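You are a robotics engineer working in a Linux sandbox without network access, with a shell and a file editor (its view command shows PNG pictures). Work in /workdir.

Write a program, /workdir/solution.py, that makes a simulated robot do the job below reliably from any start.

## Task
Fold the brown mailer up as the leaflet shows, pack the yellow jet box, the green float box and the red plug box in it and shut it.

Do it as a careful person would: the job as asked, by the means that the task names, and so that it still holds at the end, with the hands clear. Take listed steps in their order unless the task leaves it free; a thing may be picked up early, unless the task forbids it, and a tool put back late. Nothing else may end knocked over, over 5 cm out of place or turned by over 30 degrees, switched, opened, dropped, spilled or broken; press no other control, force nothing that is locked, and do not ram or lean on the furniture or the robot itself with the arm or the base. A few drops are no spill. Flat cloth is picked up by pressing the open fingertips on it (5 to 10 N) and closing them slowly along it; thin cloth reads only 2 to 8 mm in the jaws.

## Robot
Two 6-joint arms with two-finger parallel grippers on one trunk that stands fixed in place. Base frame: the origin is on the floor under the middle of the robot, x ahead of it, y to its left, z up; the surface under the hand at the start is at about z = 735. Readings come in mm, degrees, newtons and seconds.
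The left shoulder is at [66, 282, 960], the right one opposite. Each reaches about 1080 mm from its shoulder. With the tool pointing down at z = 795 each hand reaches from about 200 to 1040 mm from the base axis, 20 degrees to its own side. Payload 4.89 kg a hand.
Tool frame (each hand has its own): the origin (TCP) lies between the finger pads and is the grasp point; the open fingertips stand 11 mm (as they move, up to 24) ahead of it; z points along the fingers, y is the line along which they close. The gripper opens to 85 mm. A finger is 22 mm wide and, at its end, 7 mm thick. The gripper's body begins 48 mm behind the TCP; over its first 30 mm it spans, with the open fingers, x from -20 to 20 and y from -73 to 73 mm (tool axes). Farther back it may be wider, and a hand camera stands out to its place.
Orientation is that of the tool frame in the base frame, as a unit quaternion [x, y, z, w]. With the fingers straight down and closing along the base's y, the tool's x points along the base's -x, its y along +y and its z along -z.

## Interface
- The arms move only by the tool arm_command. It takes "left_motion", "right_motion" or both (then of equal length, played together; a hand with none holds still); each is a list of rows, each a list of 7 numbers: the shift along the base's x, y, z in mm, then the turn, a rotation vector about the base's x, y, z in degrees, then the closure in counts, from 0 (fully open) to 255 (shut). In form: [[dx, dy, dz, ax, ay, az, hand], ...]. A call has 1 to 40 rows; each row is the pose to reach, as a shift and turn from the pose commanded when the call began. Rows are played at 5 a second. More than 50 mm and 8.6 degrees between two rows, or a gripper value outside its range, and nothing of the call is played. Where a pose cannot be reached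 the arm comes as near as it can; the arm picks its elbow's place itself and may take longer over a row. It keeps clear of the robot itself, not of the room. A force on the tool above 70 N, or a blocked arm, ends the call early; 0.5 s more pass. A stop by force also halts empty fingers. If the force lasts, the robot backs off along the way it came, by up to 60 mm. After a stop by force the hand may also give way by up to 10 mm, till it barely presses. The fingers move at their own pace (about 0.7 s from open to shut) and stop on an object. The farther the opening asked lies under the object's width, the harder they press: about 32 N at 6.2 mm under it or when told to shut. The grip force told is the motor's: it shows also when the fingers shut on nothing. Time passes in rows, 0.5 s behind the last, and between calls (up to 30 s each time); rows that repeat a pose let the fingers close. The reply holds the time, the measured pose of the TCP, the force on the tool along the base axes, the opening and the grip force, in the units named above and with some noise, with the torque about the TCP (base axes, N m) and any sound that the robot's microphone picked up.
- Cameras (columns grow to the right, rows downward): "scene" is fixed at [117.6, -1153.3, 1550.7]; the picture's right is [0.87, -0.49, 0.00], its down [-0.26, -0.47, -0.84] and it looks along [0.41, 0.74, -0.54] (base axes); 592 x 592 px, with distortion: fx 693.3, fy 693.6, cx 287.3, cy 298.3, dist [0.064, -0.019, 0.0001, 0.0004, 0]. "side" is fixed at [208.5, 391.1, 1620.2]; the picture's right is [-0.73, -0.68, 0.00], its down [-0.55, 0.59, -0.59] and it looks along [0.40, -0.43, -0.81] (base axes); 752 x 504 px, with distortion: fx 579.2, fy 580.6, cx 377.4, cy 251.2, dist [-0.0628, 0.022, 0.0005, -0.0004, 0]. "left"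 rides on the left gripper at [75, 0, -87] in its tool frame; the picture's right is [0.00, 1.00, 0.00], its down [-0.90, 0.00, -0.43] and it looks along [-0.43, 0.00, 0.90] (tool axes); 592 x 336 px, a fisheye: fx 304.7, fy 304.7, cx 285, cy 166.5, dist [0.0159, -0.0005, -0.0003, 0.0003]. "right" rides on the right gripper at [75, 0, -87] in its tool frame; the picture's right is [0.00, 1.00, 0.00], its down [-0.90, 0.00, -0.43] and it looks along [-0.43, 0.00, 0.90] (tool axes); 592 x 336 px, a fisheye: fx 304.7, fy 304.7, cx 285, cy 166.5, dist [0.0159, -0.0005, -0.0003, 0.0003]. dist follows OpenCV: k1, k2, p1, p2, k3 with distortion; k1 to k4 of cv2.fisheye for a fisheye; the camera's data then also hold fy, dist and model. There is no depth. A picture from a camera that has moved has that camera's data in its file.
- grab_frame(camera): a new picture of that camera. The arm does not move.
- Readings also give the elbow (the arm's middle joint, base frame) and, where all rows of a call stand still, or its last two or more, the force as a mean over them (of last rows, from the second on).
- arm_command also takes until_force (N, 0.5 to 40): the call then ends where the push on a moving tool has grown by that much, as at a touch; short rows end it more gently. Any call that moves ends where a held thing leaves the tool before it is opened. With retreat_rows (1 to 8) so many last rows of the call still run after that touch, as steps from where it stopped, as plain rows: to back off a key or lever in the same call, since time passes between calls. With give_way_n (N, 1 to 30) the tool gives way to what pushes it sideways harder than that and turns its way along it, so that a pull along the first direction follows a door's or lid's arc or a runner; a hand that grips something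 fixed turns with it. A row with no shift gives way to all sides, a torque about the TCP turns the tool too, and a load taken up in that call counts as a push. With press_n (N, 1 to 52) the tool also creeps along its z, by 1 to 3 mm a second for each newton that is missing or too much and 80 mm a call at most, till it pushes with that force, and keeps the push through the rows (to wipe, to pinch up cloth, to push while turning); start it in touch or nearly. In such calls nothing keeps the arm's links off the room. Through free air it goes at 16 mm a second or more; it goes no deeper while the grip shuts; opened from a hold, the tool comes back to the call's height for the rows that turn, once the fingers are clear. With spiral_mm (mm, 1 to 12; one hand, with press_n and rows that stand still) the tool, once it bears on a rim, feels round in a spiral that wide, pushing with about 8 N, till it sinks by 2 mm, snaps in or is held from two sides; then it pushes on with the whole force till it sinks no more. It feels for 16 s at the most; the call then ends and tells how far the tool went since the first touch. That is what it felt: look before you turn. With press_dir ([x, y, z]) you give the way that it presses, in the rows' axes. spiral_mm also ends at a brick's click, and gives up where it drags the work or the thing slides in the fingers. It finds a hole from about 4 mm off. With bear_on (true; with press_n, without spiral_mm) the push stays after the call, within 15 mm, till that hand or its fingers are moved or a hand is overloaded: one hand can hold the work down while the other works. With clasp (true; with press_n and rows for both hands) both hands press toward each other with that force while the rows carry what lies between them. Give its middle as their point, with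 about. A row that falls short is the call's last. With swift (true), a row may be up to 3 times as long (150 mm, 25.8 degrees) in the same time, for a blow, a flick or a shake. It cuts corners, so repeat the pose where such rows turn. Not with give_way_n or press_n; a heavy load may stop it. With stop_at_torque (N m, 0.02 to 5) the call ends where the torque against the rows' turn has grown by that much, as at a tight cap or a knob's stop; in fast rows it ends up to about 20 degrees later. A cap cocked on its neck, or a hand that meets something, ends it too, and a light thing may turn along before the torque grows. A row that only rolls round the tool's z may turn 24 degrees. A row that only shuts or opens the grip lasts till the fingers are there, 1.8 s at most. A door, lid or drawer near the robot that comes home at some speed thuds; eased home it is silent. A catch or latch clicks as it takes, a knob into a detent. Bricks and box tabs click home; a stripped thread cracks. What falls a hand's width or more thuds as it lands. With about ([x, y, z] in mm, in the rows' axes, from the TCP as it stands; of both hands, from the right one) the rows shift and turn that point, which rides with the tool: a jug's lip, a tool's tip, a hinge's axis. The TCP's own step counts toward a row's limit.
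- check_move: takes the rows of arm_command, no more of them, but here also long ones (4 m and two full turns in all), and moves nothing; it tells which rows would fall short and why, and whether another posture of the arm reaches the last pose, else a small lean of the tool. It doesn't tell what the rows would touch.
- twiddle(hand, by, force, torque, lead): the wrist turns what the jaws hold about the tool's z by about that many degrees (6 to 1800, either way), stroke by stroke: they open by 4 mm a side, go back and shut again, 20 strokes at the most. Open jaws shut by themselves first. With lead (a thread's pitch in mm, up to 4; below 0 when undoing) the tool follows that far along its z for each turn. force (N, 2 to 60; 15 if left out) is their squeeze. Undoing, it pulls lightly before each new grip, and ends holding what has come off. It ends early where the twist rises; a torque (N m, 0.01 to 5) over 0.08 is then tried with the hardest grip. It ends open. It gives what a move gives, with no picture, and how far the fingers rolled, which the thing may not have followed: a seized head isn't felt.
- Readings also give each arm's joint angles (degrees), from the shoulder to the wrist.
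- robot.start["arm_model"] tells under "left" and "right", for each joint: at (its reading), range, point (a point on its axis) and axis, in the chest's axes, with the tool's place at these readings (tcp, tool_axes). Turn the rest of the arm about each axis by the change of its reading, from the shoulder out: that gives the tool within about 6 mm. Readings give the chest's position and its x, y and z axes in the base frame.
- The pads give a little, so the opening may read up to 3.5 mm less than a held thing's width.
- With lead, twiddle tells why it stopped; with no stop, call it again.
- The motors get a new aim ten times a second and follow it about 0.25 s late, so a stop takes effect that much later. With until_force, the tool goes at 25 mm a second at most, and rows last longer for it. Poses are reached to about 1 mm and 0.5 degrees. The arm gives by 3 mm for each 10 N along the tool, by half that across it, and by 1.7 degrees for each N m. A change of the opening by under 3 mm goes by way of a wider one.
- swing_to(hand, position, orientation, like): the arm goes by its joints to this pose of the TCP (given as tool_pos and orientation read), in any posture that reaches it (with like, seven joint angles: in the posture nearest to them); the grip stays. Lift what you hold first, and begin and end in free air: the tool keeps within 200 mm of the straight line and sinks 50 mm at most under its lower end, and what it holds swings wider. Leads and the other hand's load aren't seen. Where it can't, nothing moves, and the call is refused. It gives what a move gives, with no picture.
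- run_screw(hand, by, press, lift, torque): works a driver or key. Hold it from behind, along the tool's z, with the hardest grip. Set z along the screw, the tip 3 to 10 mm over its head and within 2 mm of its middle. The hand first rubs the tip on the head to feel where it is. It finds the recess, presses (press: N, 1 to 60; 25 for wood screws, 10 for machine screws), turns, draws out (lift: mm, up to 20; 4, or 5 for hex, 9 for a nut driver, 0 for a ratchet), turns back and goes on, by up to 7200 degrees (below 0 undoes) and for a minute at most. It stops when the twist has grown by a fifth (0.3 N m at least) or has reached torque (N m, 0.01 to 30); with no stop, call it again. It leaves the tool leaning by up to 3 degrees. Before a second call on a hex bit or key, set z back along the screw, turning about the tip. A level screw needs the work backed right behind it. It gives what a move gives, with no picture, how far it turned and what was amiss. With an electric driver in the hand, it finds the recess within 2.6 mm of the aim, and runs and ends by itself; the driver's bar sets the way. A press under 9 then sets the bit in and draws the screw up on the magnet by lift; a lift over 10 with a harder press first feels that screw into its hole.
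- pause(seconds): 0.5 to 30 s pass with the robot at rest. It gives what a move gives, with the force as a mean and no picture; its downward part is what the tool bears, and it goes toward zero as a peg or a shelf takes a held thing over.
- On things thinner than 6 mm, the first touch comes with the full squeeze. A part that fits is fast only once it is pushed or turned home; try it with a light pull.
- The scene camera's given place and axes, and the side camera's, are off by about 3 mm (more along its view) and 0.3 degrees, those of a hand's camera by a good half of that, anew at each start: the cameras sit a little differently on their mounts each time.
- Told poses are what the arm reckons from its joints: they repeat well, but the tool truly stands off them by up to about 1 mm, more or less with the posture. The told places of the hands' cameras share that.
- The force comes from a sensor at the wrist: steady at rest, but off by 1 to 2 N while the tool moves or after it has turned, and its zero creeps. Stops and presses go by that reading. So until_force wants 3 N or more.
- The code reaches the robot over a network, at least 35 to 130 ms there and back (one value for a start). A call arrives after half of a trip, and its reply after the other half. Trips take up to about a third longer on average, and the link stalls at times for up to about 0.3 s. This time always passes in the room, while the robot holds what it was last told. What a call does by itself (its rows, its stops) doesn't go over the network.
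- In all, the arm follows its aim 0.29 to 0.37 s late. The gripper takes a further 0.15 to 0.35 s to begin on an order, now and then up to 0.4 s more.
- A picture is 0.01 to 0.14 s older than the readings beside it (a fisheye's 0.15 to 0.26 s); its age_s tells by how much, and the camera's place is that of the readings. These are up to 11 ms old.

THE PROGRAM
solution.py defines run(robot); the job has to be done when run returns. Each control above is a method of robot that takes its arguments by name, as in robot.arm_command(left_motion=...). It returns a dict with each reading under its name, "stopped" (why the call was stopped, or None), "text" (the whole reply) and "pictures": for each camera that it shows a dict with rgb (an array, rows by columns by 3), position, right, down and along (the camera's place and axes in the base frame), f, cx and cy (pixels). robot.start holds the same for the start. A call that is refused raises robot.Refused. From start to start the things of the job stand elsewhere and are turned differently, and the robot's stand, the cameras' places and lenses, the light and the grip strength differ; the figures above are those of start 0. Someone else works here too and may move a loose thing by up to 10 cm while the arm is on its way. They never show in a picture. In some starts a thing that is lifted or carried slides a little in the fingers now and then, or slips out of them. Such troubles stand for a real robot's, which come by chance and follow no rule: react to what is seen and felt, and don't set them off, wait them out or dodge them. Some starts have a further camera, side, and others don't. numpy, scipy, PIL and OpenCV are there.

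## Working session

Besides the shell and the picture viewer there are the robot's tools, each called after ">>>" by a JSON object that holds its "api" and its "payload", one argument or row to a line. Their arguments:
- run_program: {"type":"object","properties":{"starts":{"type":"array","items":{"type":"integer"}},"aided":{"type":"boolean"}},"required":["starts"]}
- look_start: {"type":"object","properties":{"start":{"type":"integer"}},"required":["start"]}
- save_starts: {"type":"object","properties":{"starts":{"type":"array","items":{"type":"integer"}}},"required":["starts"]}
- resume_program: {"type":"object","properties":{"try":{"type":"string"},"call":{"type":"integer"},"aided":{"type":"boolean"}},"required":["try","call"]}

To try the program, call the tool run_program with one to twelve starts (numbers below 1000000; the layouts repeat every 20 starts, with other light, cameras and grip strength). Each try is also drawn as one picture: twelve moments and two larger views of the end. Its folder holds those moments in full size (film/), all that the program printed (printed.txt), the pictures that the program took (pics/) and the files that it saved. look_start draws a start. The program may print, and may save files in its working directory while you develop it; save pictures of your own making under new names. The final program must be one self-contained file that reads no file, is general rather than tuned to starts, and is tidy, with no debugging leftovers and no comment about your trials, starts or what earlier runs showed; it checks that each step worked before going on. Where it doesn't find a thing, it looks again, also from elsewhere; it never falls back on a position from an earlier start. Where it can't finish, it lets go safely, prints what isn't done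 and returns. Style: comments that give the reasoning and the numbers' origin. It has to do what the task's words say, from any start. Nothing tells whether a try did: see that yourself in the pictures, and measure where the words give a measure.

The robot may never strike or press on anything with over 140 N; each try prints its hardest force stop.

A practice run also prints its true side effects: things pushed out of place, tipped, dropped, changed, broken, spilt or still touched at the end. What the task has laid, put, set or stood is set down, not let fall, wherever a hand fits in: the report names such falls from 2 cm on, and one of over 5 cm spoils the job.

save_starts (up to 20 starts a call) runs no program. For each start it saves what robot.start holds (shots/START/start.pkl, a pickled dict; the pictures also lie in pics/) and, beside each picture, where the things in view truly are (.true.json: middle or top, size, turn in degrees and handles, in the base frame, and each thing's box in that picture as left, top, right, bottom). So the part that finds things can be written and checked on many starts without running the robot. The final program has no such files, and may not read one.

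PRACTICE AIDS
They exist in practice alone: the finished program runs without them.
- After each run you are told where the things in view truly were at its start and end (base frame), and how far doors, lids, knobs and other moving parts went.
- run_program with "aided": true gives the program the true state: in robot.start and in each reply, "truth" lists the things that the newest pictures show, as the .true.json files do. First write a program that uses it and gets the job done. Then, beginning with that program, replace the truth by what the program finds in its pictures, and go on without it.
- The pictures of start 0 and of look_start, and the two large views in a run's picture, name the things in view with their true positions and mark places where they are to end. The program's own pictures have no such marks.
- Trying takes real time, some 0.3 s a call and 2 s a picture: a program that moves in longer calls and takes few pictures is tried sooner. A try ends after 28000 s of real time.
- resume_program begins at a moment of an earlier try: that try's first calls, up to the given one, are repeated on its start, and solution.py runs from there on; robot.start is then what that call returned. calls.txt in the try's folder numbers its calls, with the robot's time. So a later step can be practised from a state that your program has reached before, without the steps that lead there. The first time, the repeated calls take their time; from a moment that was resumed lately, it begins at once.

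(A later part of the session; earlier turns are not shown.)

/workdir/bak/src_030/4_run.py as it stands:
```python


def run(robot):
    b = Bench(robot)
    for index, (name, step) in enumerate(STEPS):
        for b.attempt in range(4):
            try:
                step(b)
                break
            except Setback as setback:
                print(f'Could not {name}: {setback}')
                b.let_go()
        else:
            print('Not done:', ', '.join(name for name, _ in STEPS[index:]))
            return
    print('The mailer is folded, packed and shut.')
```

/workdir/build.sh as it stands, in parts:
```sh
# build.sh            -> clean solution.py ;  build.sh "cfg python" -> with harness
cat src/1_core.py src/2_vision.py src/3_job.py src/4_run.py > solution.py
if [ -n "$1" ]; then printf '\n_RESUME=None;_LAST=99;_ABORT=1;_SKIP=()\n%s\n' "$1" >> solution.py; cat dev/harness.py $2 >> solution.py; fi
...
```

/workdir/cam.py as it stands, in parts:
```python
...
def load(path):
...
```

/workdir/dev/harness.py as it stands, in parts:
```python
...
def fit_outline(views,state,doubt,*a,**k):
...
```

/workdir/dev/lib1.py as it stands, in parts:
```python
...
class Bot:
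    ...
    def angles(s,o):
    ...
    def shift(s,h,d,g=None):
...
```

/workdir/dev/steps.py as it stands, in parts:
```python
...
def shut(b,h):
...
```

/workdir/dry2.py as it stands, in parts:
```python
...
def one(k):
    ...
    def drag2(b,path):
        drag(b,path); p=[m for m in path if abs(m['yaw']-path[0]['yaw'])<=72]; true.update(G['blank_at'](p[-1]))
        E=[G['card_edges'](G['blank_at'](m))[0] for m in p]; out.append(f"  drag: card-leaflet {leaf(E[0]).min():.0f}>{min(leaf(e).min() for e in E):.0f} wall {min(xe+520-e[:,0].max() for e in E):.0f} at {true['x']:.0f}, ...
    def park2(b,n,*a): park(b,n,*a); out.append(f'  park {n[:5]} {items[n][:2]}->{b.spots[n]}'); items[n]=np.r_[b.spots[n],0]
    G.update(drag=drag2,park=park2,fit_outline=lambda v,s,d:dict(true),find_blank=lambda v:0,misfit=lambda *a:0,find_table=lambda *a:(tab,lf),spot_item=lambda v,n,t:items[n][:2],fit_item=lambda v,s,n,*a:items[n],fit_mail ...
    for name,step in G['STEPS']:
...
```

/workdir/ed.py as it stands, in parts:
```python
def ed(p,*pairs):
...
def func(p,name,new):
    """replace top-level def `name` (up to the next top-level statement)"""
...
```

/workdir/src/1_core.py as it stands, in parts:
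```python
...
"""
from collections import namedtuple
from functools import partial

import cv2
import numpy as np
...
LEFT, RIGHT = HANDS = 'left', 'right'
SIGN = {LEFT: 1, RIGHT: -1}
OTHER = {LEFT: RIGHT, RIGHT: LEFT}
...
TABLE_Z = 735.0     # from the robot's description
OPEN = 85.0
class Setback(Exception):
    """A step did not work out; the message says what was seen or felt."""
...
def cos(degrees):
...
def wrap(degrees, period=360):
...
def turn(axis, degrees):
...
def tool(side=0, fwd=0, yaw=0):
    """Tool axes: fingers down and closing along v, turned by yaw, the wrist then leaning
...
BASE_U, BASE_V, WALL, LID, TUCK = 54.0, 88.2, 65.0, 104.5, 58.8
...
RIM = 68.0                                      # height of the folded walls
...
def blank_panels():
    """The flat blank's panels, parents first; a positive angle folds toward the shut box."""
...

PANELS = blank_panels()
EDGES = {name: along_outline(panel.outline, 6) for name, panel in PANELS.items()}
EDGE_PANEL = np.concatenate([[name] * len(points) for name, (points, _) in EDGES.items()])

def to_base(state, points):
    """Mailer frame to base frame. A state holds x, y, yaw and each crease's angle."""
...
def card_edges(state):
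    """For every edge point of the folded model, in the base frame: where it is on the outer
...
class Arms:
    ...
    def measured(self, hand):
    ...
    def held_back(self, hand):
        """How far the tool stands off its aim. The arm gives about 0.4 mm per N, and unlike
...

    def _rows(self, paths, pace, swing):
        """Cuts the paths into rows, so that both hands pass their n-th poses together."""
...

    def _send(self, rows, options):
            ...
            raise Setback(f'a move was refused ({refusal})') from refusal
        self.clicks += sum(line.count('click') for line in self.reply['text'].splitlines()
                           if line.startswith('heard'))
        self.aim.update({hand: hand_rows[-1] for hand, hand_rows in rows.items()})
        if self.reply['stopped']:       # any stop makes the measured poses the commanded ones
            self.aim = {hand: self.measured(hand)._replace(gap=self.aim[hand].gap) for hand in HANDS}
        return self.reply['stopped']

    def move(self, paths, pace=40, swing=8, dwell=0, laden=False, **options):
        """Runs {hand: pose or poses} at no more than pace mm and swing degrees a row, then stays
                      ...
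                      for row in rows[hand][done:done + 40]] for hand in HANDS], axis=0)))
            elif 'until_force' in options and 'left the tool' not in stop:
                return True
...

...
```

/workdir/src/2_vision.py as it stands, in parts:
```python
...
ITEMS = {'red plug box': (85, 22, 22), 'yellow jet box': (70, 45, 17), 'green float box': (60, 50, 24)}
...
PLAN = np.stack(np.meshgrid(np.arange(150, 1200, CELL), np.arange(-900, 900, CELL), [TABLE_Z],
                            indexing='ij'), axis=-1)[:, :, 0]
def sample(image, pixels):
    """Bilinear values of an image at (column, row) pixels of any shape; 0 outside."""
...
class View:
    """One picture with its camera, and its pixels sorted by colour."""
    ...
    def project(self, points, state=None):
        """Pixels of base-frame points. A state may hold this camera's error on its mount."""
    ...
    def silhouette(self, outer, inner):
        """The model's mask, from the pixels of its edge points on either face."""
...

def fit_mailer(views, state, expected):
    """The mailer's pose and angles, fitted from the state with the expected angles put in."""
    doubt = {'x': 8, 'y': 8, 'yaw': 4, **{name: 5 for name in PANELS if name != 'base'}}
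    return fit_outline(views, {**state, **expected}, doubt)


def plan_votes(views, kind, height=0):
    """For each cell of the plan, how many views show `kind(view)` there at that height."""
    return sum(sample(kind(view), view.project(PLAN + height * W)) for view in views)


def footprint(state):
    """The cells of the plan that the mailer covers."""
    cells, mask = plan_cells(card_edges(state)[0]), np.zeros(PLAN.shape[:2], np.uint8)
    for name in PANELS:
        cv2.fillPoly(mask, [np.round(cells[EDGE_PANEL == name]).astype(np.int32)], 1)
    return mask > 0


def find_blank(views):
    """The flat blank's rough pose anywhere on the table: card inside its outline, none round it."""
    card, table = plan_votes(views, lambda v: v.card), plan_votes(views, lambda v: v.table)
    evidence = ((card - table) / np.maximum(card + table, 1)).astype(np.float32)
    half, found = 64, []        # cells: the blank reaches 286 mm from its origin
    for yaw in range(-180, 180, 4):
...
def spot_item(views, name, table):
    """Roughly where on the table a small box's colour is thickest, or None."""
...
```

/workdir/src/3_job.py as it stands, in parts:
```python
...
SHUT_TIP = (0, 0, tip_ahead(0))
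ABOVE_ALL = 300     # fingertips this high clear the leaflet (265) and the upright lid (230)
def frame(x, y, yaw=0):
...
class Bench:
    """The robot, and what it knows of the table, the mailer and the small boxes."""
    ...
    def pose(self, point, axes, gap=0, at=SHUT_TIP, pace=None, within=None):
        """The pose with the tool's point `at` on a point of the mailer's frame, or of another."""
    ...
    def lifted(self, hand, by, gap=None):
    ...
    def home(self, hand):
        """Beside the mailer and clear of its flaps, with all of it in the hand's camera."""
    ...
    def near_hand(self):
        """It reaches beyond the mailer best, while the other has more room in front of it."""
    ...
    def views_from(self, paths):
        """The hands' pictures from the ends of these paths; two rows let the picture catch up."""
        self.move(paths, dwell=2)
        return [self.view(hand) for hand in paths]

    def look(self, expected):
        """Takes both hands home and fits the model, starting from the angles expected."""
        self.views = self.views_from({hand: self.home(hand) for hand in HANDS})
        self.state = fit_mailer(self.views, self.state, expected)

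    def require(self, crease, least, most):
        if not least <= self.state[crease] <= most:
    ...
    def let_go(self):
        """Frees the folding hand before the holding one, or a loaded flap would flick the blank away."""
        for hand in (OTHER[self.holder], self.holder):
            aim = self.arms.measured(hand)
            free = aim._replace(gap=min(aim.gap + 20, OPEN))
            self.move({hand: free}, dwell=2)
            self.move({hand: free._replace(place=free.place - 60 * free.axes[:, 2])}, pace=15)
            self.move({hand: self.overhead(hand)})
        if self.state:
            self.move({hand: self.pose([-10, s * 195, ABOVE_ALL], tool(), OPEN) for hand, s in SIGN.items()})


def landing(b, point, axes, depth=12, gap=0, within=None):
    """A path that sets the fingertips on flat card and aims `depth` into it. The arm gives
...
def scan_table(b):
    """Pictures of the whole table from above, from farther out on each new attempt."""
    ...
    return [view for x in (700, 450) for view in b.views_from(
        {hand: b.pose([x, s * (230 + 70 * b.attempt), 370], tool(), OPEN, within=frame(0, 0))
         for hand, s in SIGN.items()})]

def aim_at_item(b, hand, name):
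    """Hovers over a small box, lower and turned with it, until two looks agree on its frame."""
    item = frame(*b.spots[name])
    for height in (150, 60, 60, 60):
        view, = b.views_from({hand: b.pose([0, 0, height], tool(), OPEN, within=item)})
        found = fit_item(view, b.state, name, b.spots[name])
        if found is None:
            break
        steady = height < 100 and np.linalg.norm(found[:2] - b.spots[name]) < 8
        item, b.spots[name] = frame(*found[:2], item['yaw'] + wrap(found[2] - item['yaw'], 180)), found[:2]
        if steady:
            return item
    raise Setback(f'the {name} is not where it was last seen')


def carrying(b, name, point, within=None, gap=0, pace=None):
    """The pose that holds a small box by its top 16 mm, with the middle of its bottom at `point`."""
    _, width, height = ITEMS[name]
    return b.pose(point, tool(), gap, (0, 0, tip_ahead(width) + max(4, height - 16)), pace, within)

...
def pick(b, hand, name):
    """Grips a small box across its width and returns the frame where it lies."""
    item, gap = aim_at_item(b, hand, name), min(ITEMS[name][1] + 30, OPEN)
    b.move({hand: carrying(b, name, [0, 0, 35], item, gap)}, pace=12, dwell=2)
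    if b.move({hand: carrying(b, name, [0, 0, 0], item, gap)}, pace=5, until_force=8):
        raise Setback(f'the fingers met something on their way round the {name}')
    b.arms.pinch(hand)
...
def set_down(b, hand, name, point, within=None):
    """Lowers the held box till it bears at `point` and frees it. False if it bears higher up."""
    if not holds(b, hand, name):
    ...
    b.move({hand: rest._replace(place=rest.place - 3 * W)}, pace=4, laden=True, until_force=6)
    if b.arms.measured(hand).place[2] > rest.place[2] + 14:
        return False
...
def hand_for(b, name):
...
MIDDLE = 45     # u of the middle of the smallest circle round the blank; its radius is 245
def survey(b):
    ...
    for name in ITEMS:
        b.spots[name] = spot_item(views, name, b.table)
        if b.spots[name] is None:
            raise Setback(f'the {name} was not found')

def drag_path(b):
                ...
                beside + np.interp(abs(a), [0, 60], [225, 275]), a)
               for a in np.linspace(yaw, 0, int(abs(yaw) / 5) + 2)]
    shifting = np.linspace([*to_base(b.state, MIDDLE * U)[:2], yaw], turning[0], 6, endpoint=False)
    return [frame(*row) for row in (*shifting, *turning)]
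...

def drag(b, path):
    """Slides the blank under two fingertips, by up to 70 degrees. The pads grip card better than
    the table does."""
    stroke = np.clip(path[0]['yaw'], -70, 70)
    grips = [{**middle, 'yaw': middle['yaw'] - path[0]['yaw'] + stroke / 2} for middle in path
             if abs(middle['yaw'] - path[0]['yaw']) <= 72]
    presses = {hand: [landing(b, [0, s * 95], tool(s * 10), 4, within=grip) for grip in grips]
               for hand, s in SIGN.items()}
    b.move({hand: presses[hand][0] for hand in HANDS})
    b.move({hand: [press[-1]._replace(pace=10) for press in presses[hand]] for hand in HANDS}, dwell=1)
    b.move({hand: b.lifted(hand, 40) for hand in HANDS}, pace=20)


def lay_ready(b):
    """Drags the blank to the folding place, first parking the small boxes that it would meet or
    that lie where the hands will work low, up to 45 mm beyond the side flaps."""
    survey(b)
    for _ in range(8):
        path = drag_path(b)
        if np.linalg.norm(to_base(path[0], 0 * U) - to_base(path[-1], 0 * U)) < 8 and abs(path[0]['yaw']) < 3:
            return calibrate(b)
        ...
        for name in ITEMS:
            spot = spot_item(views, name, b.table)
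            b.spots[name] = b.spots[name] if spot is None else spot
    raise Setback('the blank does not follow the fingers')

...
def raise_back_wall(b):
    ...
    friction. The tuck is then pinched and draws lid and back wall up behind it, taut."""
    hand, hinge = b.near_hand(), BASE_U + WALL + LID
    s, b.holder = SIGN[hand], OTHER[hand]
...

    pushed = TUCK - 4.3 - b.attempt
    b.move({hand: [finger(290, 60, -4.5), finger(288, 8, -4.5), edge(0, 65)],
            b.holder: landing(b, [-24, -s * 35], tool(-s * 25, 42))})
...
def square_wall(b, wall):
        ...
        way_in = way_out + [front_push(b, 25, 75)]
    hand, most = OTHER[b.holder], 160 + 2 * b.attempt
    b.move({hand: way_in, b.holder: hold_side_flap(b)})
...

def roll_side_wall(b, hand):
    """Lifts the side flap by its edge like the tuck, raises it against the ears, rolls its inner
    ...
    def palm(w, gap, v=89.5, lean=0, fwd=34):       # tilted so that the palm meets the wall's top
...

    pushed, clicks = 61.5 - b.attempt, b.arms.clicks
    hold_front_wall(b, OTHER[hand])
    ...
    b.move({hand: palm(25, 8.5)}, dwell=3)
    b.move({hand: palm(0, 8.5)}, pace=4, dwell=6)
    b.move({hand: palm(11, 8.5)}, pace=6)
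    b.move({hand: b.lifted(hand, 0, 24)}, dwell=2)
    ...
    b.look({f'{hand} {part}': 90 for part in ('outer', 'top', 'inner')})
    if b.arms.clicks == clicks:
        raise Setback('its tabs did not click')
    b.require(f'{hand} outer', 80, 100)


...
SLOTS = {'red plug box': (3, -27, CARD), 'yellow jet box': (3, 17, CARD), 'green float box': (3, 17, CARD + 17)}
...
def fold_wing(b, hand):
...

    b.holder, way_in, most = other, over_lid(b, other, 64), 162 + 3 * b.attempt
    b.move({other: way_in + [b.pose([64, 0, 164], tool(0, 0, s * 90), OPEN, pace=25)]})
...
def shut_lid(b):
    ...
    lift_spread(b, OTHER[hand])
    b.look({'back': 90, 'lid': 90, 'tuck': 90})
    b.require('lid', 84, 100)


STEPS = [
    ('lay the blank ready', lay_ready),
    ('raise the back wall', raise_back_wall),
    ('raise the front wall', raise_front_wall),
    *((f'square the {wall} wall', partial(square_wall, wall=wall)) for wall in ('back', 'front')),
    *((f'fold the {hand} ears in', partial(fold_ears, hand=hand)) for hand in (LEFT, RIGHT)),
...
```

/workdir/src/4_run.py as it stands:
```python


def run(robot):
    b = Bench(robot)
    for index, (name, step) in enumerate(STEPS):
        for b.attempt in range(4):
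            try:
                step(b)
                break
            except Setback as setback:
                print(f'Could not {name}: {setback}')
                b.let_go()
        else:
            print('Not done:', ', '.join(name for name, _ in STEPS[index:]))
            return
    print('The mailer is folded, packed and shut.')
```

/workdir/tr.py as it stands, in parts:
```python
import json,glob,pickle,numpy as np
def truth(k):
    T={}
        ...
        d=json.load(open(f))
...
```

```bash
cd /workdir; for d in 030_start16 030_start19 030_start18; do echo $d; grep -hE 'roll_side_wa\+(34|35|37)' runs/$d/log.txt | cut -d' ' -f2,4- | sed 's/|.\[-5[^|]*//; s/STOP.\{70\}/STOP/; s/roll_side_wa//' | cut -c1-130; grep -h '^LOOK' runs/$d/log.txt | tail -12 | cut -d' ' -f4-; done | cut -c1-130
```

```text
030_start16
+34 |r[15,-85,26] e[-0.2,0.5,0.7] F[1,3,2] o12.1 STOPa y=146 Rt=52
+34 |r[15,-85,26] e[0.0,0.2,0.3] F[2,2,2] o10.9 STOPa Rt=54 Ri=123
+34 |r[15,-86,25] e[-0.0,-0.2,-0.1] F[2,1,2] o9.8 Rt=58 Ri=121
+35 |r[15,-86,19] e[0.3,-0.3,18.3] F[2,1,1] o9.4 STOPa Rt=60
+35 |r[15,-85,15] e[0.6,-0.1,14.4] F[-1,-2,27] o9.4 TXT:heard: click, click Rt=81 Ri=99
+37 |r[15,-85,15] e[0.6,0.3,3.9] F[3,0,6] o24.2 
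+34 |l[15,85,26] e[0.2,-0.8,0.4] F[-1,-1,-1] o9.8 
+35 |l[16,85,16] e[0.6,-0.7,15.4] F[-2,0,34] o9.8 TXT:heard: click, click Li=94 Lt=86
+37 |l[16,85,16] e[0.5,-0.6,4.7] F[0,0,-1] o24.6 y=148
x+0.0 y+0.9 yaw+0.4  misfit=0.027
x-0.2 y+0.2 yaw-0.2 Lbe=90/85 misfit=0.029
x-0.4 y+0.3 yaw-0.0 Rbe=89/84 misfit=0.029
x-0.0 y+0.8 yaw+0.3 Lbe=89/85 Rt=90/80 Ri=90/99 misfit=0.034
x+0.1 y+0.6 yaw+0.4 Lt=90/86 Rt=90/80 Ri=90/99 misfit=0.041
x-0.2 y+0.7 yaw+0.4 Lt=90/86 Rt=91/80 Ri=90/99 misfit=0.042
x-0.3 y+0.7 yaw+0.4 Lt=90/86 Rt=91/80 Ri=90/99 misfit=0.046
x-0.3 y+0.8 yaw+0.4 Lt=91/86 Rt=91/80 Ri=90/99 misfit=0.052
x+0.1 y+0.8 yaw-0.3 Lt=91/86 Rt=91/80 Ri=90/99 misfit=0.053
x-0.4 y+1.1 yaw+0.1 Lt=91/86 Rt=91/80 Ri=90/99 misfit=0.053
x+0.7 y+1.0 yaw+0.4 Lt=91/86 Rt=91/80 Ri=90/100 misfit=0.069
x-0.3 y+1.1 yaw+0.6 Lid=87/92 Lfe=84/90 Lt=91/86 Rt=92/80 Ri=90/100 misfit=0.008
030_start19
+34 |r[15,-85,25] e[0.3,-0.0,-0.1] F[1,1,2] o9.6 Ri=109
+35 |r[16,-85,18] e[0.7,0.0,17.9] F[1,0,0] o9.6 STOPa TXT:heard: click, click x=610 y=-6 tilt=1 Ri=98 Rt=82
+35 |r[15,-85,13] e[0.2,0.4,12.7] F[-2,-3,30] o9.2 y=-5 yaw=-2 tilt=0 Ri=90 Rt=90
+37 |r[15,-85,14] e[0.0,0.6,2.8] F[2,-1,5] o24.1 
+34 |l[14,86,24] e[-0.1,0.5,-0.9] F[1,0,0] o9.2 y=-5 Li=110 Lt=70
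+35 |l[14,85,15] e[-0.9,-0.0,14.5] F[-2,1,2] o9.6 
+35 |l[14,85,13] e[-0.2,-0.2,13.4] F[-5,2,34] o9.6 
+37 |l[14,85,14] e[-0.4,-0.1,3.3] F[-1,-1,0] o24.1 
x+0.3 y-0.7 yaw-0.6  misfit=0.016
x+0.6 y-1.0 yaw+0.2 Lbe=90/85 misfit=0.019
x+0.0 y-0.8 yaw-0.3 Lbe=89/85 misfit=0.013
x-0.1 y-1.4 yaw-0.2 Lbe=89/85 misfit=0.013
x+0.2 y-0.8 yaw-0.7  misfit=0.015
x+0.6 y-0.7 yaw-0.7  misfit=0.014
x+0.5 y-1.2 yaw-0.7  misfit=0.013
x+0.4 y-1.0 yaw-0.7  misfit=0.021
x-0.2 y-0.5 yaw-0.2  misfit=0.021
x+0.6 y-0.2 yaw-0.5  misfit=0.027
x+0.3 y-0.9 yaw-0.3 Rt=93/89 misfit=0.037
x+0.3 y-0.4 yaw-0.4 Lid=86/93 Rfe=84/90 Rt=93/89 misfit=0.000
030_start18
+34 |r[15,-85,25] e[0.2,0.1,-0.7] F[0,-2,-1] o9.9 Ri=121 Rt=58
+35 |r[15,-86,19] e[0.2,-0.2,18.8] F[-1,-1,-2] o9.2 STOPa yaw=-1 tilt=1 Rt=59
+35 |r[14,-84,15] e[-0.4,1.0,14.9] F[-5,-2,37] o11.7 yaw=-2 tilt=0 Ri=108 Rt=70
+37 |r[14,-86,16] e[-0.8,-0.0,5.0] F[0,-2,2] o24.4 Ri=110 Rt=63
+34 |r[15,-85,25] e[0.2,0.3,0.2] F[-2,0,0] o9.2 y=-63 Rt=60
+35 |r[14,-85,13] e[-0.4,0.3,13.1] F[-1,-2,32] o9.7 TXT:heard: click, click Ri=92 Rt=88
+37 |r[14,-85,14] e[-0.5,-0.1,3.1] F[-1,-1,0] o24.4 
+34 |l[15,85,24] e[0.3,0.0,-1.1] F[-1,1,-3] o9.9 y=-63 tilt=1 Li=120 Lt=58
+35 |l[14,85,14] e[-0.5,-0.3,14.3] F[-1,1,1] o9.7 
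+35 |l[15,85,14] e[-0.1,-0.2,14.3] F[-2,1,1] o9.7 
+35 |l[15,85,13] e[0.1,-0.3,13.0] F[-3,4,32] o9.7 
+37 |l[15,84,15] e[0.4,-0.8,3.7] F[0,1,4] o24.4 
x-0.1 y-0.5 yaw-1.0 Lbe=89/85 misfit=0.019
x-0.3 y-0.6 yaw-0.5 Ri=-3/1 misfit=0.015
x-0.0 y-0.8 yaw-0.1 Ro=82/52 Rt=88/38 Ri=90/75 misfit=0.044
x-0.2 y-1.1 yaw-0.7  misfit=0.014
x+0.1 y-0.1 yaw-0.3  misfit=0.016
x-0.1 y-0.0 yaw-0.3 Rt=91/87 misfit=0.015
x-0.1 y-0.4 yaw-0.3 Rt=91/87 misfit=0.014
x-0.1 y-0.5 yaw-0.3 Rt=92/87 misfit=0.021
x+0.5 y-0.7 yaw-0.7 Rfe=83/90 Rt=92/87 misfit=0.020
x+0.3 y-0.7 yaw-0.3 Lt=93/88 Rfe=83/90 Rt=93/87 misfit=0.026
x-0.1 y+0.3 yaw-0.1 Lt=93/88 Rfe=82/90 Rt=95/87 misfit=0.031
x+0.0 y+0.5 yaw-0.1 Lid=86/93 Lt=95/88 Rfe=82/90 Rt=95/87 misfit=0.000
```

```bash
cd /workdir; cat > off.py <<'EOF'
# offline access to logged looks: from off import *; L=looks('030_start16'); vs=views(L[i])
import pickle,glob,json
exec(''.join(open(f'/workdir/src/{n}.py').read() for n in('1_core','2_vision','3_job')))
def looks(d):
    d=d if '/' in d else 'runs/'+d; L=pickle.load(open(d+'/looks.pkl','rb')); fs=[f for f in sorted(glob.glob(d+'/pics/*.png')) if '/000_' not in f]
    for l in L: l['files']=[fs[n] for n in l['pics']]; l['run']=d[5:]
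    return L
def views(l):
    out=[]
    for f in l['files']:
        p=json.load(open(f[:-3]+'json')); p['rgb']=cv2.imread(f)[...,::-1]; c=f.split('_')[-1][:-4]; out.append(View(c,p,l['colours'][c]))
    return out
def overlay(v,st):
    im=np.ascontiguousarray(v.picture['rgb'][...,::-1]); m=v.silhouette(*v.project(card_edges(st)[:2],st))
    i,o=(cv2.distanceTransform(x,cv2.DIST_L2,3) for x in(m,1-m)); im[v.table&(i>2)]=(255,0,0); im[v.card&(o>2)&(o<60)]=(0,0,255); im[(o>0)&(o<1.2)]=(0,255,255); return im
def grid(ims,n,f='v/a.png'):
    ims=list(ims)+[ims[0]*0]*(-len(ims)%n); cv2.imwrite(f,np.vstack([np.hstack(ims[i:i+n]) for i in range(0,len(ims),n)]))
EOF
python3 - <<'EOF'
from off import *
L=[l for l in looks('030_start16') if l['kind']=='look']; M=[l for l in looks('030_start18') if l['kind']=='look']
grid([overlay(v,l['result'])[:,(120 if v.camera=='left' else 20):][:,:450] if 0 else overlay(v,l['result']) for l in (L[5],L[-2],M[6]) for v in views(l)],2)
EOF
```

```text
(no output)
```

View /workdir/v/a.png

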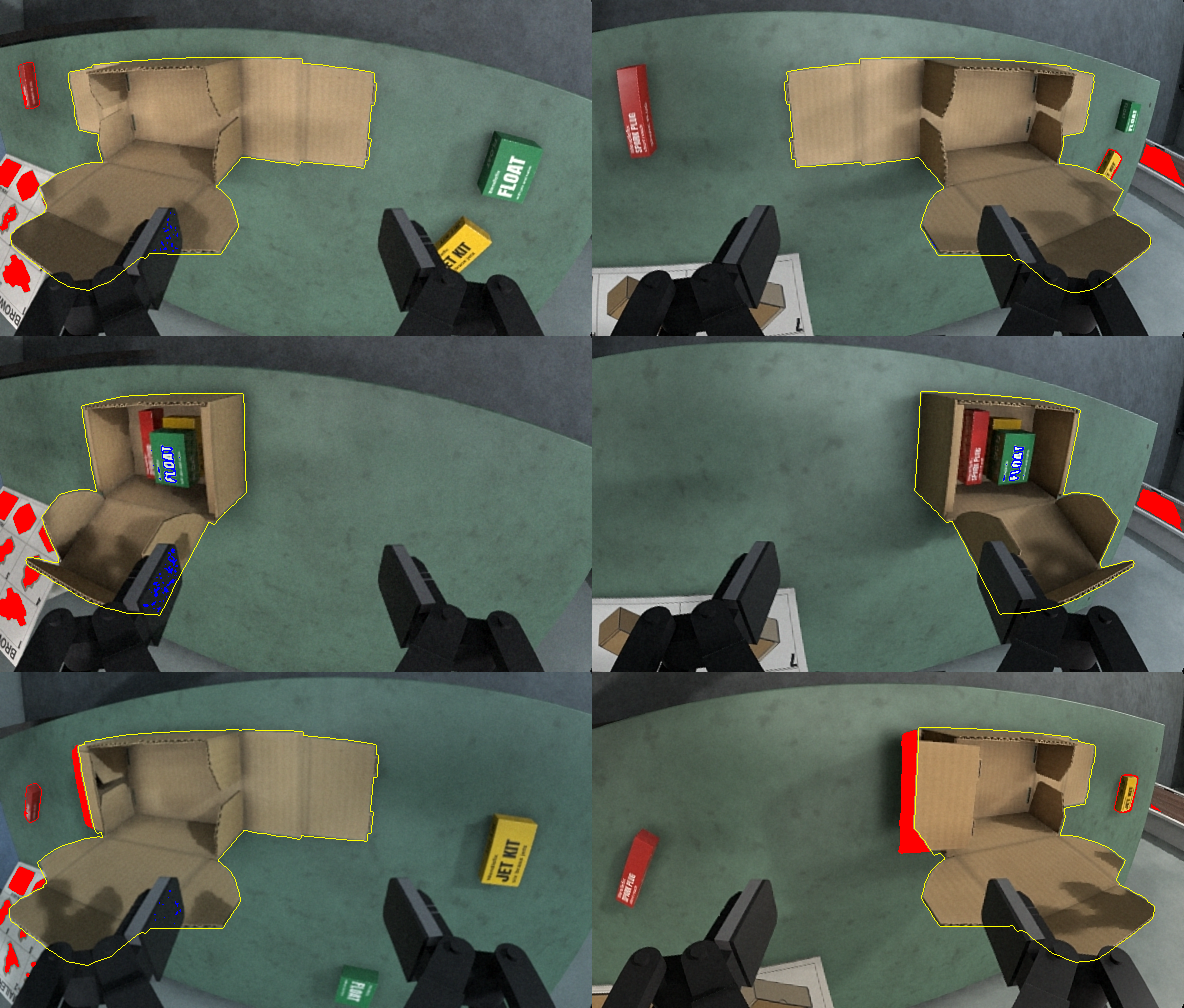

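```bash
cd /workdir; python3 - <<'EOF'
from ed import *
ed('1_core','''        self.clicks += sum(line.count('click') for line in self.reply['text'].splitlines()
                           if line.startswith('heard'))
''','''        lines = self.reply['text'].splitlines()
        self.clicks += sum(line.count('click') for line in lines if line.startswith('heard'))
        stop = self.reply['stopped'] or next((line for line in lines if 'out of reach' in line), None)
''','''        if self.reply['stopped']:       # any stop''','''        if stop:        # any stop''',"        return self.reply['stopped']\n","        return stop\n",
"elif 'until_force' in options and 'left the tool' not in stop:","elif 'until_force' in options and 'force' in stop:",
'''    def _rows(self''','''    def settle(self, hand):
        """In free air a hand is within 1 mm of its aim; else track of the aim was lost in a stop."""
        if np.linalg.norm(self.held_back(hand)) > 2:
            self.aim[hand] = self.measured(hand)._replace(gap=self.aim[hand].gap)

    def _rows(self''',"from collections import namedtuple\n","from collections import namedtuple\nfrom contextlib import suppress\n")
func('2_vision','fit_mailer','''
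def fit_mailer(views, state, expected):
    """The mailer's pose and angles. Each crease in `expected` starts from that angle, unless
    another one plainly suits the pictures better."""
    def tried_out(guess):
        for crease in expected:
            rival = min(({**guess, crease: angle} for angle in range(-30, 121, 15)), key=wrong)
            guess = rival if wrong(rival) < wrong(guess) - 0.004 else guess
        return guess

    wrong, start = partial(misfit, views), {**state, **expected}
    doubt = {'x': 10, 'y': 10, 'yaw': 5, **{crease: 5 for crease in CREASES}}
    state = fit_outline(views, start, doubt)
    if wrong(state) > 0.1:      # far off: a fold failed, or the whole mailer was moved
        moved = min(({**start, 'x': start['x'] + x, 'y': start['y'] + y, 'yaw': start['yaw'] + yaw}
                     for x in range(-120, 121, 24) for y in range(-120, 121, 24) for yaw in (-18, 0, 18)),
                    key=wrong)
        state = min([state] + [fit_outline(views, guess, doubt) for guess in (tried_out(start), moved)],
                    key=wrong)
    state = fit_outline(views, tried_out(state), doubt, (12, 6, 3, 3))
    if wrong(state) > 0.2:
        raise Setback('the mailer does not look as it should')
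    return state
''')
func('2_vision','fit_item','''
def fit_item(view, state, name, near):
    """(x, y, yaw) of a small box that lies within 45 mm of `near`, or None. Its top is a rectangle
    of known size, filled by its colour or by glare, and its outline shows on all four sides."""
    *size, height = ITEMS[name]
    filled = np.maximum(view.item[name], 0.45 * view.white)

    def best_at(centre, yaw, span, step):
        along, across = (np.arange(-side / 2 - span, side / 2 + span, step) for side in size)
        axes = turn(W, yaw)
        points = along[:, None, None] * axes[:, 0] + across[:, None] * axes[:, 1] + [*centre, TABLE_Z + height]
        pixels = view.project(points, state).astype(np.float32)
        flat = np.log(cv2.remap(view.rgb, pixels, None, cv2.INTER_LINEAR, borderMode=cv2.BORDER_REPLICATE) + 10)
        camera = np.subtract(view.picture['position'], [*centre, TABLE_Z]) @ axes
        fill = ndimage.uniform_filter(sample(filled, pixels), [int(side / step) for side in size])
        score = fill
        for axis in (0, 1):
            edge = np.minimum(np.linalg.norm(np.gradient(flat, axis=axis), axis=2) / step, 0.3)
            edge = ndimage.uniform_filter1d(edge, int(0.85 * size[1 - axis] / step), axis=1 - axis)
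            for way in (-1, 1):     # on a side that faces the camera, the outline is its foot
                out = size[axis] / 2 + max(way * camera[axis] - size[axis] / 2, 0) * height / camera[2]
                score = score * np.sqrt(abs(ndimage.shift(edge, -np.eye(2)[axis] * way * out / step, order=1)))
        best = np.unravel_index(score.argmax(), score.shape)
        return score[best], fill[best], *points[best][:2], yaw

    _, _, x, y, yaw = max(best_at(near, yaw, 60, 1.5) for yaw in range(-90, 90, 5))
    score, fill, *pose = max(best_at((x, y), yaw + more, 25, 0.6) for more in range(-4, 5))
    return np.array(pose) if fill > 0.3 and score > 0.002 else None
''')
ed('1_core',"PANELS = blank_panels()\n","PANELS = blank_panels()\nCREASES = list(PANELS)[1:]      # each is named after the panel that hangs on it\n")

ed('3_job','''        self.move(paths, dwell=2)
        return [self.view(hand) for hand in paths]

    def look(self, expected):
        """Takes both hands home and fits the model, starting from the angles expected."""
        self.views = self.views_from({hand: self.home(hand) for hand in HANDS})
''','''        self.move(paths, dwell=2)
        for hand in paths:
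            self.arms.settle(hand)
        return [self.view(hand) for hand in paths]

    def look(self, expected, poses=None):
        """Takes both hands home, or to these poses, and fits the model to what they see."""
        self.views = self.views_from(poses or {hand: self.home(hand) for hand in HANDS})
''','''    def require(self''','''    def spot(self, name, views):
        """Notes where the views show a small box. False if they don't."""
        spot = spot_item(views, name, self.table)
        if spot is not None:
            self.spots[name] = spot
        return spot is not None

    def beside_mailer(self, name):
        """A small box's (u, v)."""
        return (self.spots[name] - [self.state['x'], self.state['y']]) @ turn(W, self.state['yaw'])[:2, :2]

    def require(self''','''            aim = self.arms.measured(hand)
            free = aim._replace(gap=min(aim.gap + 20, OPEN))
''','''            now = self.arms.measured(hand)
            if self.arms.aim[hand].gap == 0 and now.gap > 15:       # a held box is set down first
                self.move({hand: self.lifted(hand, TABLE_Z + 20 - now.place[2])}, pace=5, until_force=6)
            free = self.arms.measured(hand)._replace(gap=min(now.gap + 20, OPEN))
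''','''        if self.state:
            self.move({hand: self.pose([-10, s * 195, ABOVE_ALL], tool(), OPEN) for hand, s in SIGN.items()})
''','''        if self.state:
            square = {**self.state, 'yaw': 0}
            self.move({hand: self.pose([-10, s * 215, ABOVE_ALL], tool(), OPEN, within=square)
                       for hand, s in SIGN.items()})
''','230 + 70 * b.attempt)','230 + 70 * (b.attempt % 3))',
'''        b.spots[name] = spot_item(views, name, b.table)
        if b.spots[name] is None:
''','''        if not b.spot(name, views):
''','''            spot = spot_item(views, name, b.table)
            b.spots[name] = b.spots[name] if spot is None else spot
    raise''','''            b.spot(name, views)
    raise''','for _ in range(8):','for _ in range(25):',
"int(abs(yaw) / 5) + 2)]","int(abs(yaw) / 3) + 2)]","turning[0], 6, endpoint","turning[0], 20, endpoint",
"< 8 and abs(path[0]['yaw']) < 3","< 10 and abs(path[0]['yaw']) < 3",
'''    b.move({hand: palm(0, 8.5)}, pace=4, dwell=6)
''','''    for w in (-3, -9):      # about 38 N, then 52 N
        b.move({hand: palm(w, 8.5)}, pace=4, dwell=6)
        if b.arms.clicks > clicks:
            break
''','''    pushed = TUCK - 4.3 - b.attempt
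''','''    pushed = TUCK - 4.3 - b.attempt / 2
''','61.5 - b.attempt,','61.5 - b.attempt / 2,','160 + 2 * b.attempt','160 + min(2 * b.attempt, 5)','162 + 3 * b.attempt','162 + min(3 * b.attempt, 6)',
'''    hand, hinge = b.near_hand(), BASE_U''','''    if b.state.get('back', 0) > 50:
        return
    if b.attempt:
        lay_ready(b)
    hand, hinge = b.near_hand(), BASE_U''',
'''    if b.arms.clicks == clicks:
        raise Setback('its tabs did not click')
    b.require(f'{hand} outer', 80, 100)
''','''    if b.arms.clicks == clicks:
        raise Setback('its tabs did not click')
    b.require(f'{hand} outer', 80, 100)
''','''    pushed, clicks = 61.5''','''    if b.state[f'{hand} outer'] > 85 and b.arms.clicks:       # unlocked, it springs back to about 52
        return
    pushed, clicks = 61.5''',
'''    b.look({'back': 90, 'lid': 90, 'tuck': 90})
    b.require('lid', 84, 100)
''','''    b.look({'lid': 90, 'tuck': 90})
    # From above, the side walls hide a lid that stands a little ajar.
    b.look({'lid': 90}, {each: b.pose([0, way * 210, 70], tool(way * 55), 40) for each, way in SIGN.items()})
    b.move({each: b.home(each) for each in HANDS})
    b.require('lid', 175 - b.state['back'], 105)
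''')
func('3_job','aim_at_item','''
def aim_at_item(b, hand, name):
    """Hovers over a small box, then turned with it and just above it, until two looks agree on its
    frame: it may be moved while the hand is on its way."""
    item, gap = frame(*b.spots[name]), min(ITEMS[name][1] + 30, OPEN)
    b.move({hand: b.pose([0, 0, 130], tool(), OPEN, within=item)})
    for look in range(4):
        view, = b.views_from({hand: b.arms.aim[hand]})
        found = fit_item(view, b.state, name, b.spots[name]) if b.spot(name, [view]) else None
        if found is None:
            break
        moved = np.linalg.norm(found[:2] - [item['x'], item['y']])
        item = frame(*found[:2], item['yaw'] + wrap(found[2] - item['yaw'], 180))
        if look and moved < 8:
            return item
        b.move({hand: carrying(b, name, [0, 0, 70], item, gap)})
        b.move({hand: carrying(b, name, [0, 0, 30], item, gap)}, pace=5, until_force=8)
    raise Setback(f'the {name} is not where it was last seen')
''')
ed('3_job','''    item, gap = aim_at_item(b, hand, name), min(ITEMS[name][1] + 30, OPEN)
    b.move({hand: carrying(b, name, [0, 0, 35], item, gap)}, pace=12, dwell=2)
    if b.move({hand: carrying(b, name, [0, 0, 0], item, gap)}, pace=5, until_force=8):
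''','''    item = aim_at_item(b, hand, name)
    down = [carrying(b, name, [0, 0, w], item, b.arms.aim[hand].gap) for w in (25, 0)]
    if b.move({hand: down}, pace=5, until_force=8):
''','''False if it bears higher up."""''','''False if it bears so much
    higher that the lid would not shut over it."""''','''rest.place[2] + 14:''','''rest.place[2] + WALL - point[2] - ITEMS[name][2]:''')
func('3_job','drag','''
def drag(b, path):
    """Slides the blank along the path under two fingertips, one on the base and one on the lid.
    It follows by half to three quarters, so a stroke ends before a finger slips onto a crease."""
    yaw = path[0]['yaw']
    points = {hand: [(171 if (yaw > 0) == (hand == LEFT) else 0) - MIDDLE, s * 35 * cos(yaw), 0]
              for hand, s in SIGN.items()}
    stroke = list(takewhile(lambda middle: all(
        np.linalg.norm(to_base(middle, point) - to_base(path[0], point)) < 80 for point in points.values()), path))
    presses = {hand: [landing(b, [0, 0], tool(s * 15, 8), 4,
                              within=frame(*to_base(middle, points[hand])[:2], (middle['yaw'] - yaw) / 2))
                      for middle in stroke] for hand, s in SIGN.items()}
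    b.move({hand: presses[hand][0] for hand in HANDS})
    b.move({hand: [presses[hand][k][-1] for k in (len(stroke) * 3 // 4, -1)] for hand in HANDS}, pace=10, dwell=1)
    b.move({hand: b.lifted(hand, 40) for hand in HANDS}, pace=20)
''')
ed('1_core',"from functools import partial\n","from functools import partial\nfrom itertools import takewhile\n")
func('3_job','pack','''
def draw_aside(b, hand, name, goal):
    """A fallen box may lie too near a wall for the jaws. A fingertip on its top draws it toward v = goal."""
    b.move({OTHER[hand]: b.pose([-10, -SIGN[hand] * 260, 185], tool(-SIGN[hand] * 25), OPEN)})
    for _ in range(2):
        b.spot(name, b.views_from({hand: b.pose([-10, b.beside_mailer(name)[1], 130], tool(), OPEN)}))
    u, v = b.beside_mailer(name)
    way = np.sign(goal - v)
    finger = partial(b.pose, axes=tool(way * 15, 0, -SIGN[hand] * 90), at=(way * SIGN[hand] * 11, 0, SHUT_TIP[2]))
    u = min(u, 10) if abs(v) > BASE_V else np.clip(u, -15, 10)      # the wrist has to clear the lid
    b.move({hand: [b.lifted(hand, 0, 0)] * 4 + [finger([u, v, 90])]})
    if b.move({hand: finger([u, v, 8])}, pace=5, until_force=5):
        pressed = b.lifted(hand, -2)
        along = turn(W, b.state['yaw']) @ V * np.clip(1.3 * (goal - v), -70, 70)
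        b.move({hand: [pressed, pressed._replace(place=pressed.place + along)]}, pace=5, until_force=25)
    b.move({hand: b.lifted(hand, 90)})
    b.look({})


def carry_in(b, hand, name):
    """The box travels low and round the lid's wing, and rises only beside the wall."""
    s, (u, v, _), above = SIGN[hand], SLOTS[name], RIM + 15
    from_u, from_v = b.beside_mailer(name)
    round_wing = from_u, s * max(abs(from_v), 225)
    b.move({hand: b.pose([*round_wing, 185], tool(), OPEN)})
    item = pick(b, hand, name)
    way = [carrying(b, name, point) for point in (
        (0, s * 215, 35), (-5, s * 190, above), (-5, v, above), (u, v, above - 5))]
    b.move({hand: [carrying(b, name, [0, 0, 35], item), carrying(b, name, [*round_wing, 35]), *way]},
           pace=30, laden=True)
    if not set_down(b, hand, name, SLOTS[name]):
        b.move({hand: way[::-1]}, pace=30, laden=True)
        raise Setback(f'the {name} does not go down into the mailer')
    b.move({hand: b.pose([-30, v, 115], tool(), b.arms.aim[hand].gap)})
    b.look({})


def pack(b, name):
    """Goes on until the box is seen inside the mailer, clear of where the wings come down."""
    for _ in range(6):
        if not b.spot(name, b.views):
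            seen = b.spot(name, scan_table(b))
            b.let_go()
            b.look({})
            if not seen:
                raise Setback(f'the {name} was not found')
        hand, (u, v) = hand_for(b, name), b.beside_mailer(name)
        if abs(u) > 75 or abs(v) > 168:
            carry_in(b, hand, name)
        elif abs(v) > BASE_V:
            draw_aside(b, hand, name, np.sign(v) * 190)
        elif abs(v) > 64 - ITEMS[name][1] / 2:
            draw_aside(b, hand, name, np.sign(v) * 20)
        else:
            return
    raise Setback(f'the {name} does not lie well in the mailer')
''')
open('src/4_run.py','w').write('''

def run(robot):
    b = Bench(robot)
    for index, (name, step) in enumerate(STEPS):
        for b.attempt in range(6):
            try:
                if b.attempt:
                    b.let_go()
                if b.attempt and index:
                    b.look({crease: b.state.get(crease, 0) for crease in CREASES})
                step(b)
                break
            except Setback as setback:
                print(f'Could not {name}: {setback}')
        else:
            with suppress(Setback):
                b.let_go()
            print('Not done:', ', '.join(name for name, _ in STEPS[index:]))
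            return
    print('The mailer is folded, packed and shut.')
''')
EOF
python3 - <<'EOF'
from off import *
import time
tab=np.ones(PLAN.shape[:2]); E=[]
for d in sorted(glob.glob('runs/029*')+glob.glob('runs/030*')):
    L=looks(d); cal=[l['result'] for l in L if l['kind']=='calibrate']; o=[]
    for l in L:
        if l['kind']!='item': continue
        v,=views(l); r=fit_item(v,cal[-1] if cal else {},l['name'],spot_item([v],l['name'],tab)); t=l['truth'][l['name']]
        o.append(l['name'][0]+('None' if r is None else '%.0f/%.0f'%(np.hypot(r[0]-t[0],r[1]-t[1]),abs(wrap(r[2]-t[3],180)))))
    print(d,' '.join(o))
for l in looks('030_start18'):
    if l['kind']=='look':
        t=time.time(); st=fit_mailer(views(l),l['state'],l['expected']); print(round(time.time()-t,1),{k:(round(st[k]),l['truth'][k]) for k in CREASES if abs(st[k]-l['truth'].get(k,0))>7},end='; ')
EOF
python3 - <<'EOF'
from ed import *
ed('dry2.py',"    G.update(drag","    ci=G['carry_in']\n    def ci2(b,h,n): ci(b,h,n); items[n][:2]=true['x'],true['y']\n    G.update(carry_in=ci2,drag","drag(b,path); p=[m for m in path if abs(m['yaw']-path[0]['yaw'])<=72];","drag(b,path); p=[m for m in path if abs(m['yaw']-path[0]['yaw'])<=22 and np.hypot(m['x']-path[0]['x'],m['y']-path[0]['y'])<55];")
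EOF
OMP_NUM_THREADS=1 python3 dry2.py 'range(20)' | grep -v -e park -e drag | tr '\n' ' ' | sed 's/ xe=[^=]*=[^=]*=[0-9.]*//g'
```

```text
runs/029_start0 y0/1 y0/0 g1/2 g1/1
runs/029_start2 r2/1 r2/0 y2/1 y1/1
runs/029_start5 y2/1 y1/1 g2/1 g2/0
runs/029_start7 y4/0 y4/0 g3/1 g2/1
runs/030_start16 r1/0 r1/0 g2/0 g2/0 g2/0 g1/0 r2/0 r2/0 y0/1 y1/1 g1/1 g2/0
runs/030_start18 y2/0 y1/0 g2/1 g2/1 r1/0 r1/0 y2/1 y2/1 g2/1 g2/1
runs/030_start19 y2/0 y1/0 g1/1 g1/0 r1/0 r1/0 y1/1 y1/0 g1/1 g2/1
runs/030_start7 y4/0 y4/0 y3/0 y3/0 y3/1 y4/0
runs/030_start9 y1/0 y1/0
0.3 {}; 0.3 {}; 0.4 {}; 0.4 {}; 0.3 {}; 0.3 {}; 0.4 {'right top': (27, 37.9), 'right inner': (86, 75.4)}; 0.4 {}; 0.4 {}; 0.2 {}; 0.2 {}; 0.2 {}; 0.3 {'right front ear': (82, 89.5)}; 0.3 {}; 0.3 {'right front ear': (82, 89.5), 'right top': (95, 86.7)}; 0.4 {'lid': (85, 92.8), 'right front ear': (82, 89.5), 'right top': (95, 86.6)}; multiprocessing.pool.RemoteTraceback: 
"""
Traceback (most recent call last):
  File "/workdir/dry2.py", line 49, in one
    try: step(b)
         ~~~~^^^
  File "<string>", line 980, in roll_side_wall
KeyError: 'right outer'
"""

The above exception was the direct cause of the following exception:

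Traceback (most recent call last):
  File "/workdir/dry2.py", line 58, in <module>
    for t in Pool(4).imap(one,eval(sys.argv[1])): print(t,flush=True)
             ~~~~~~~~~~~~^^^^^^^^^^^^^^^^^^^^^^^
KeyError: 'right outer'
```

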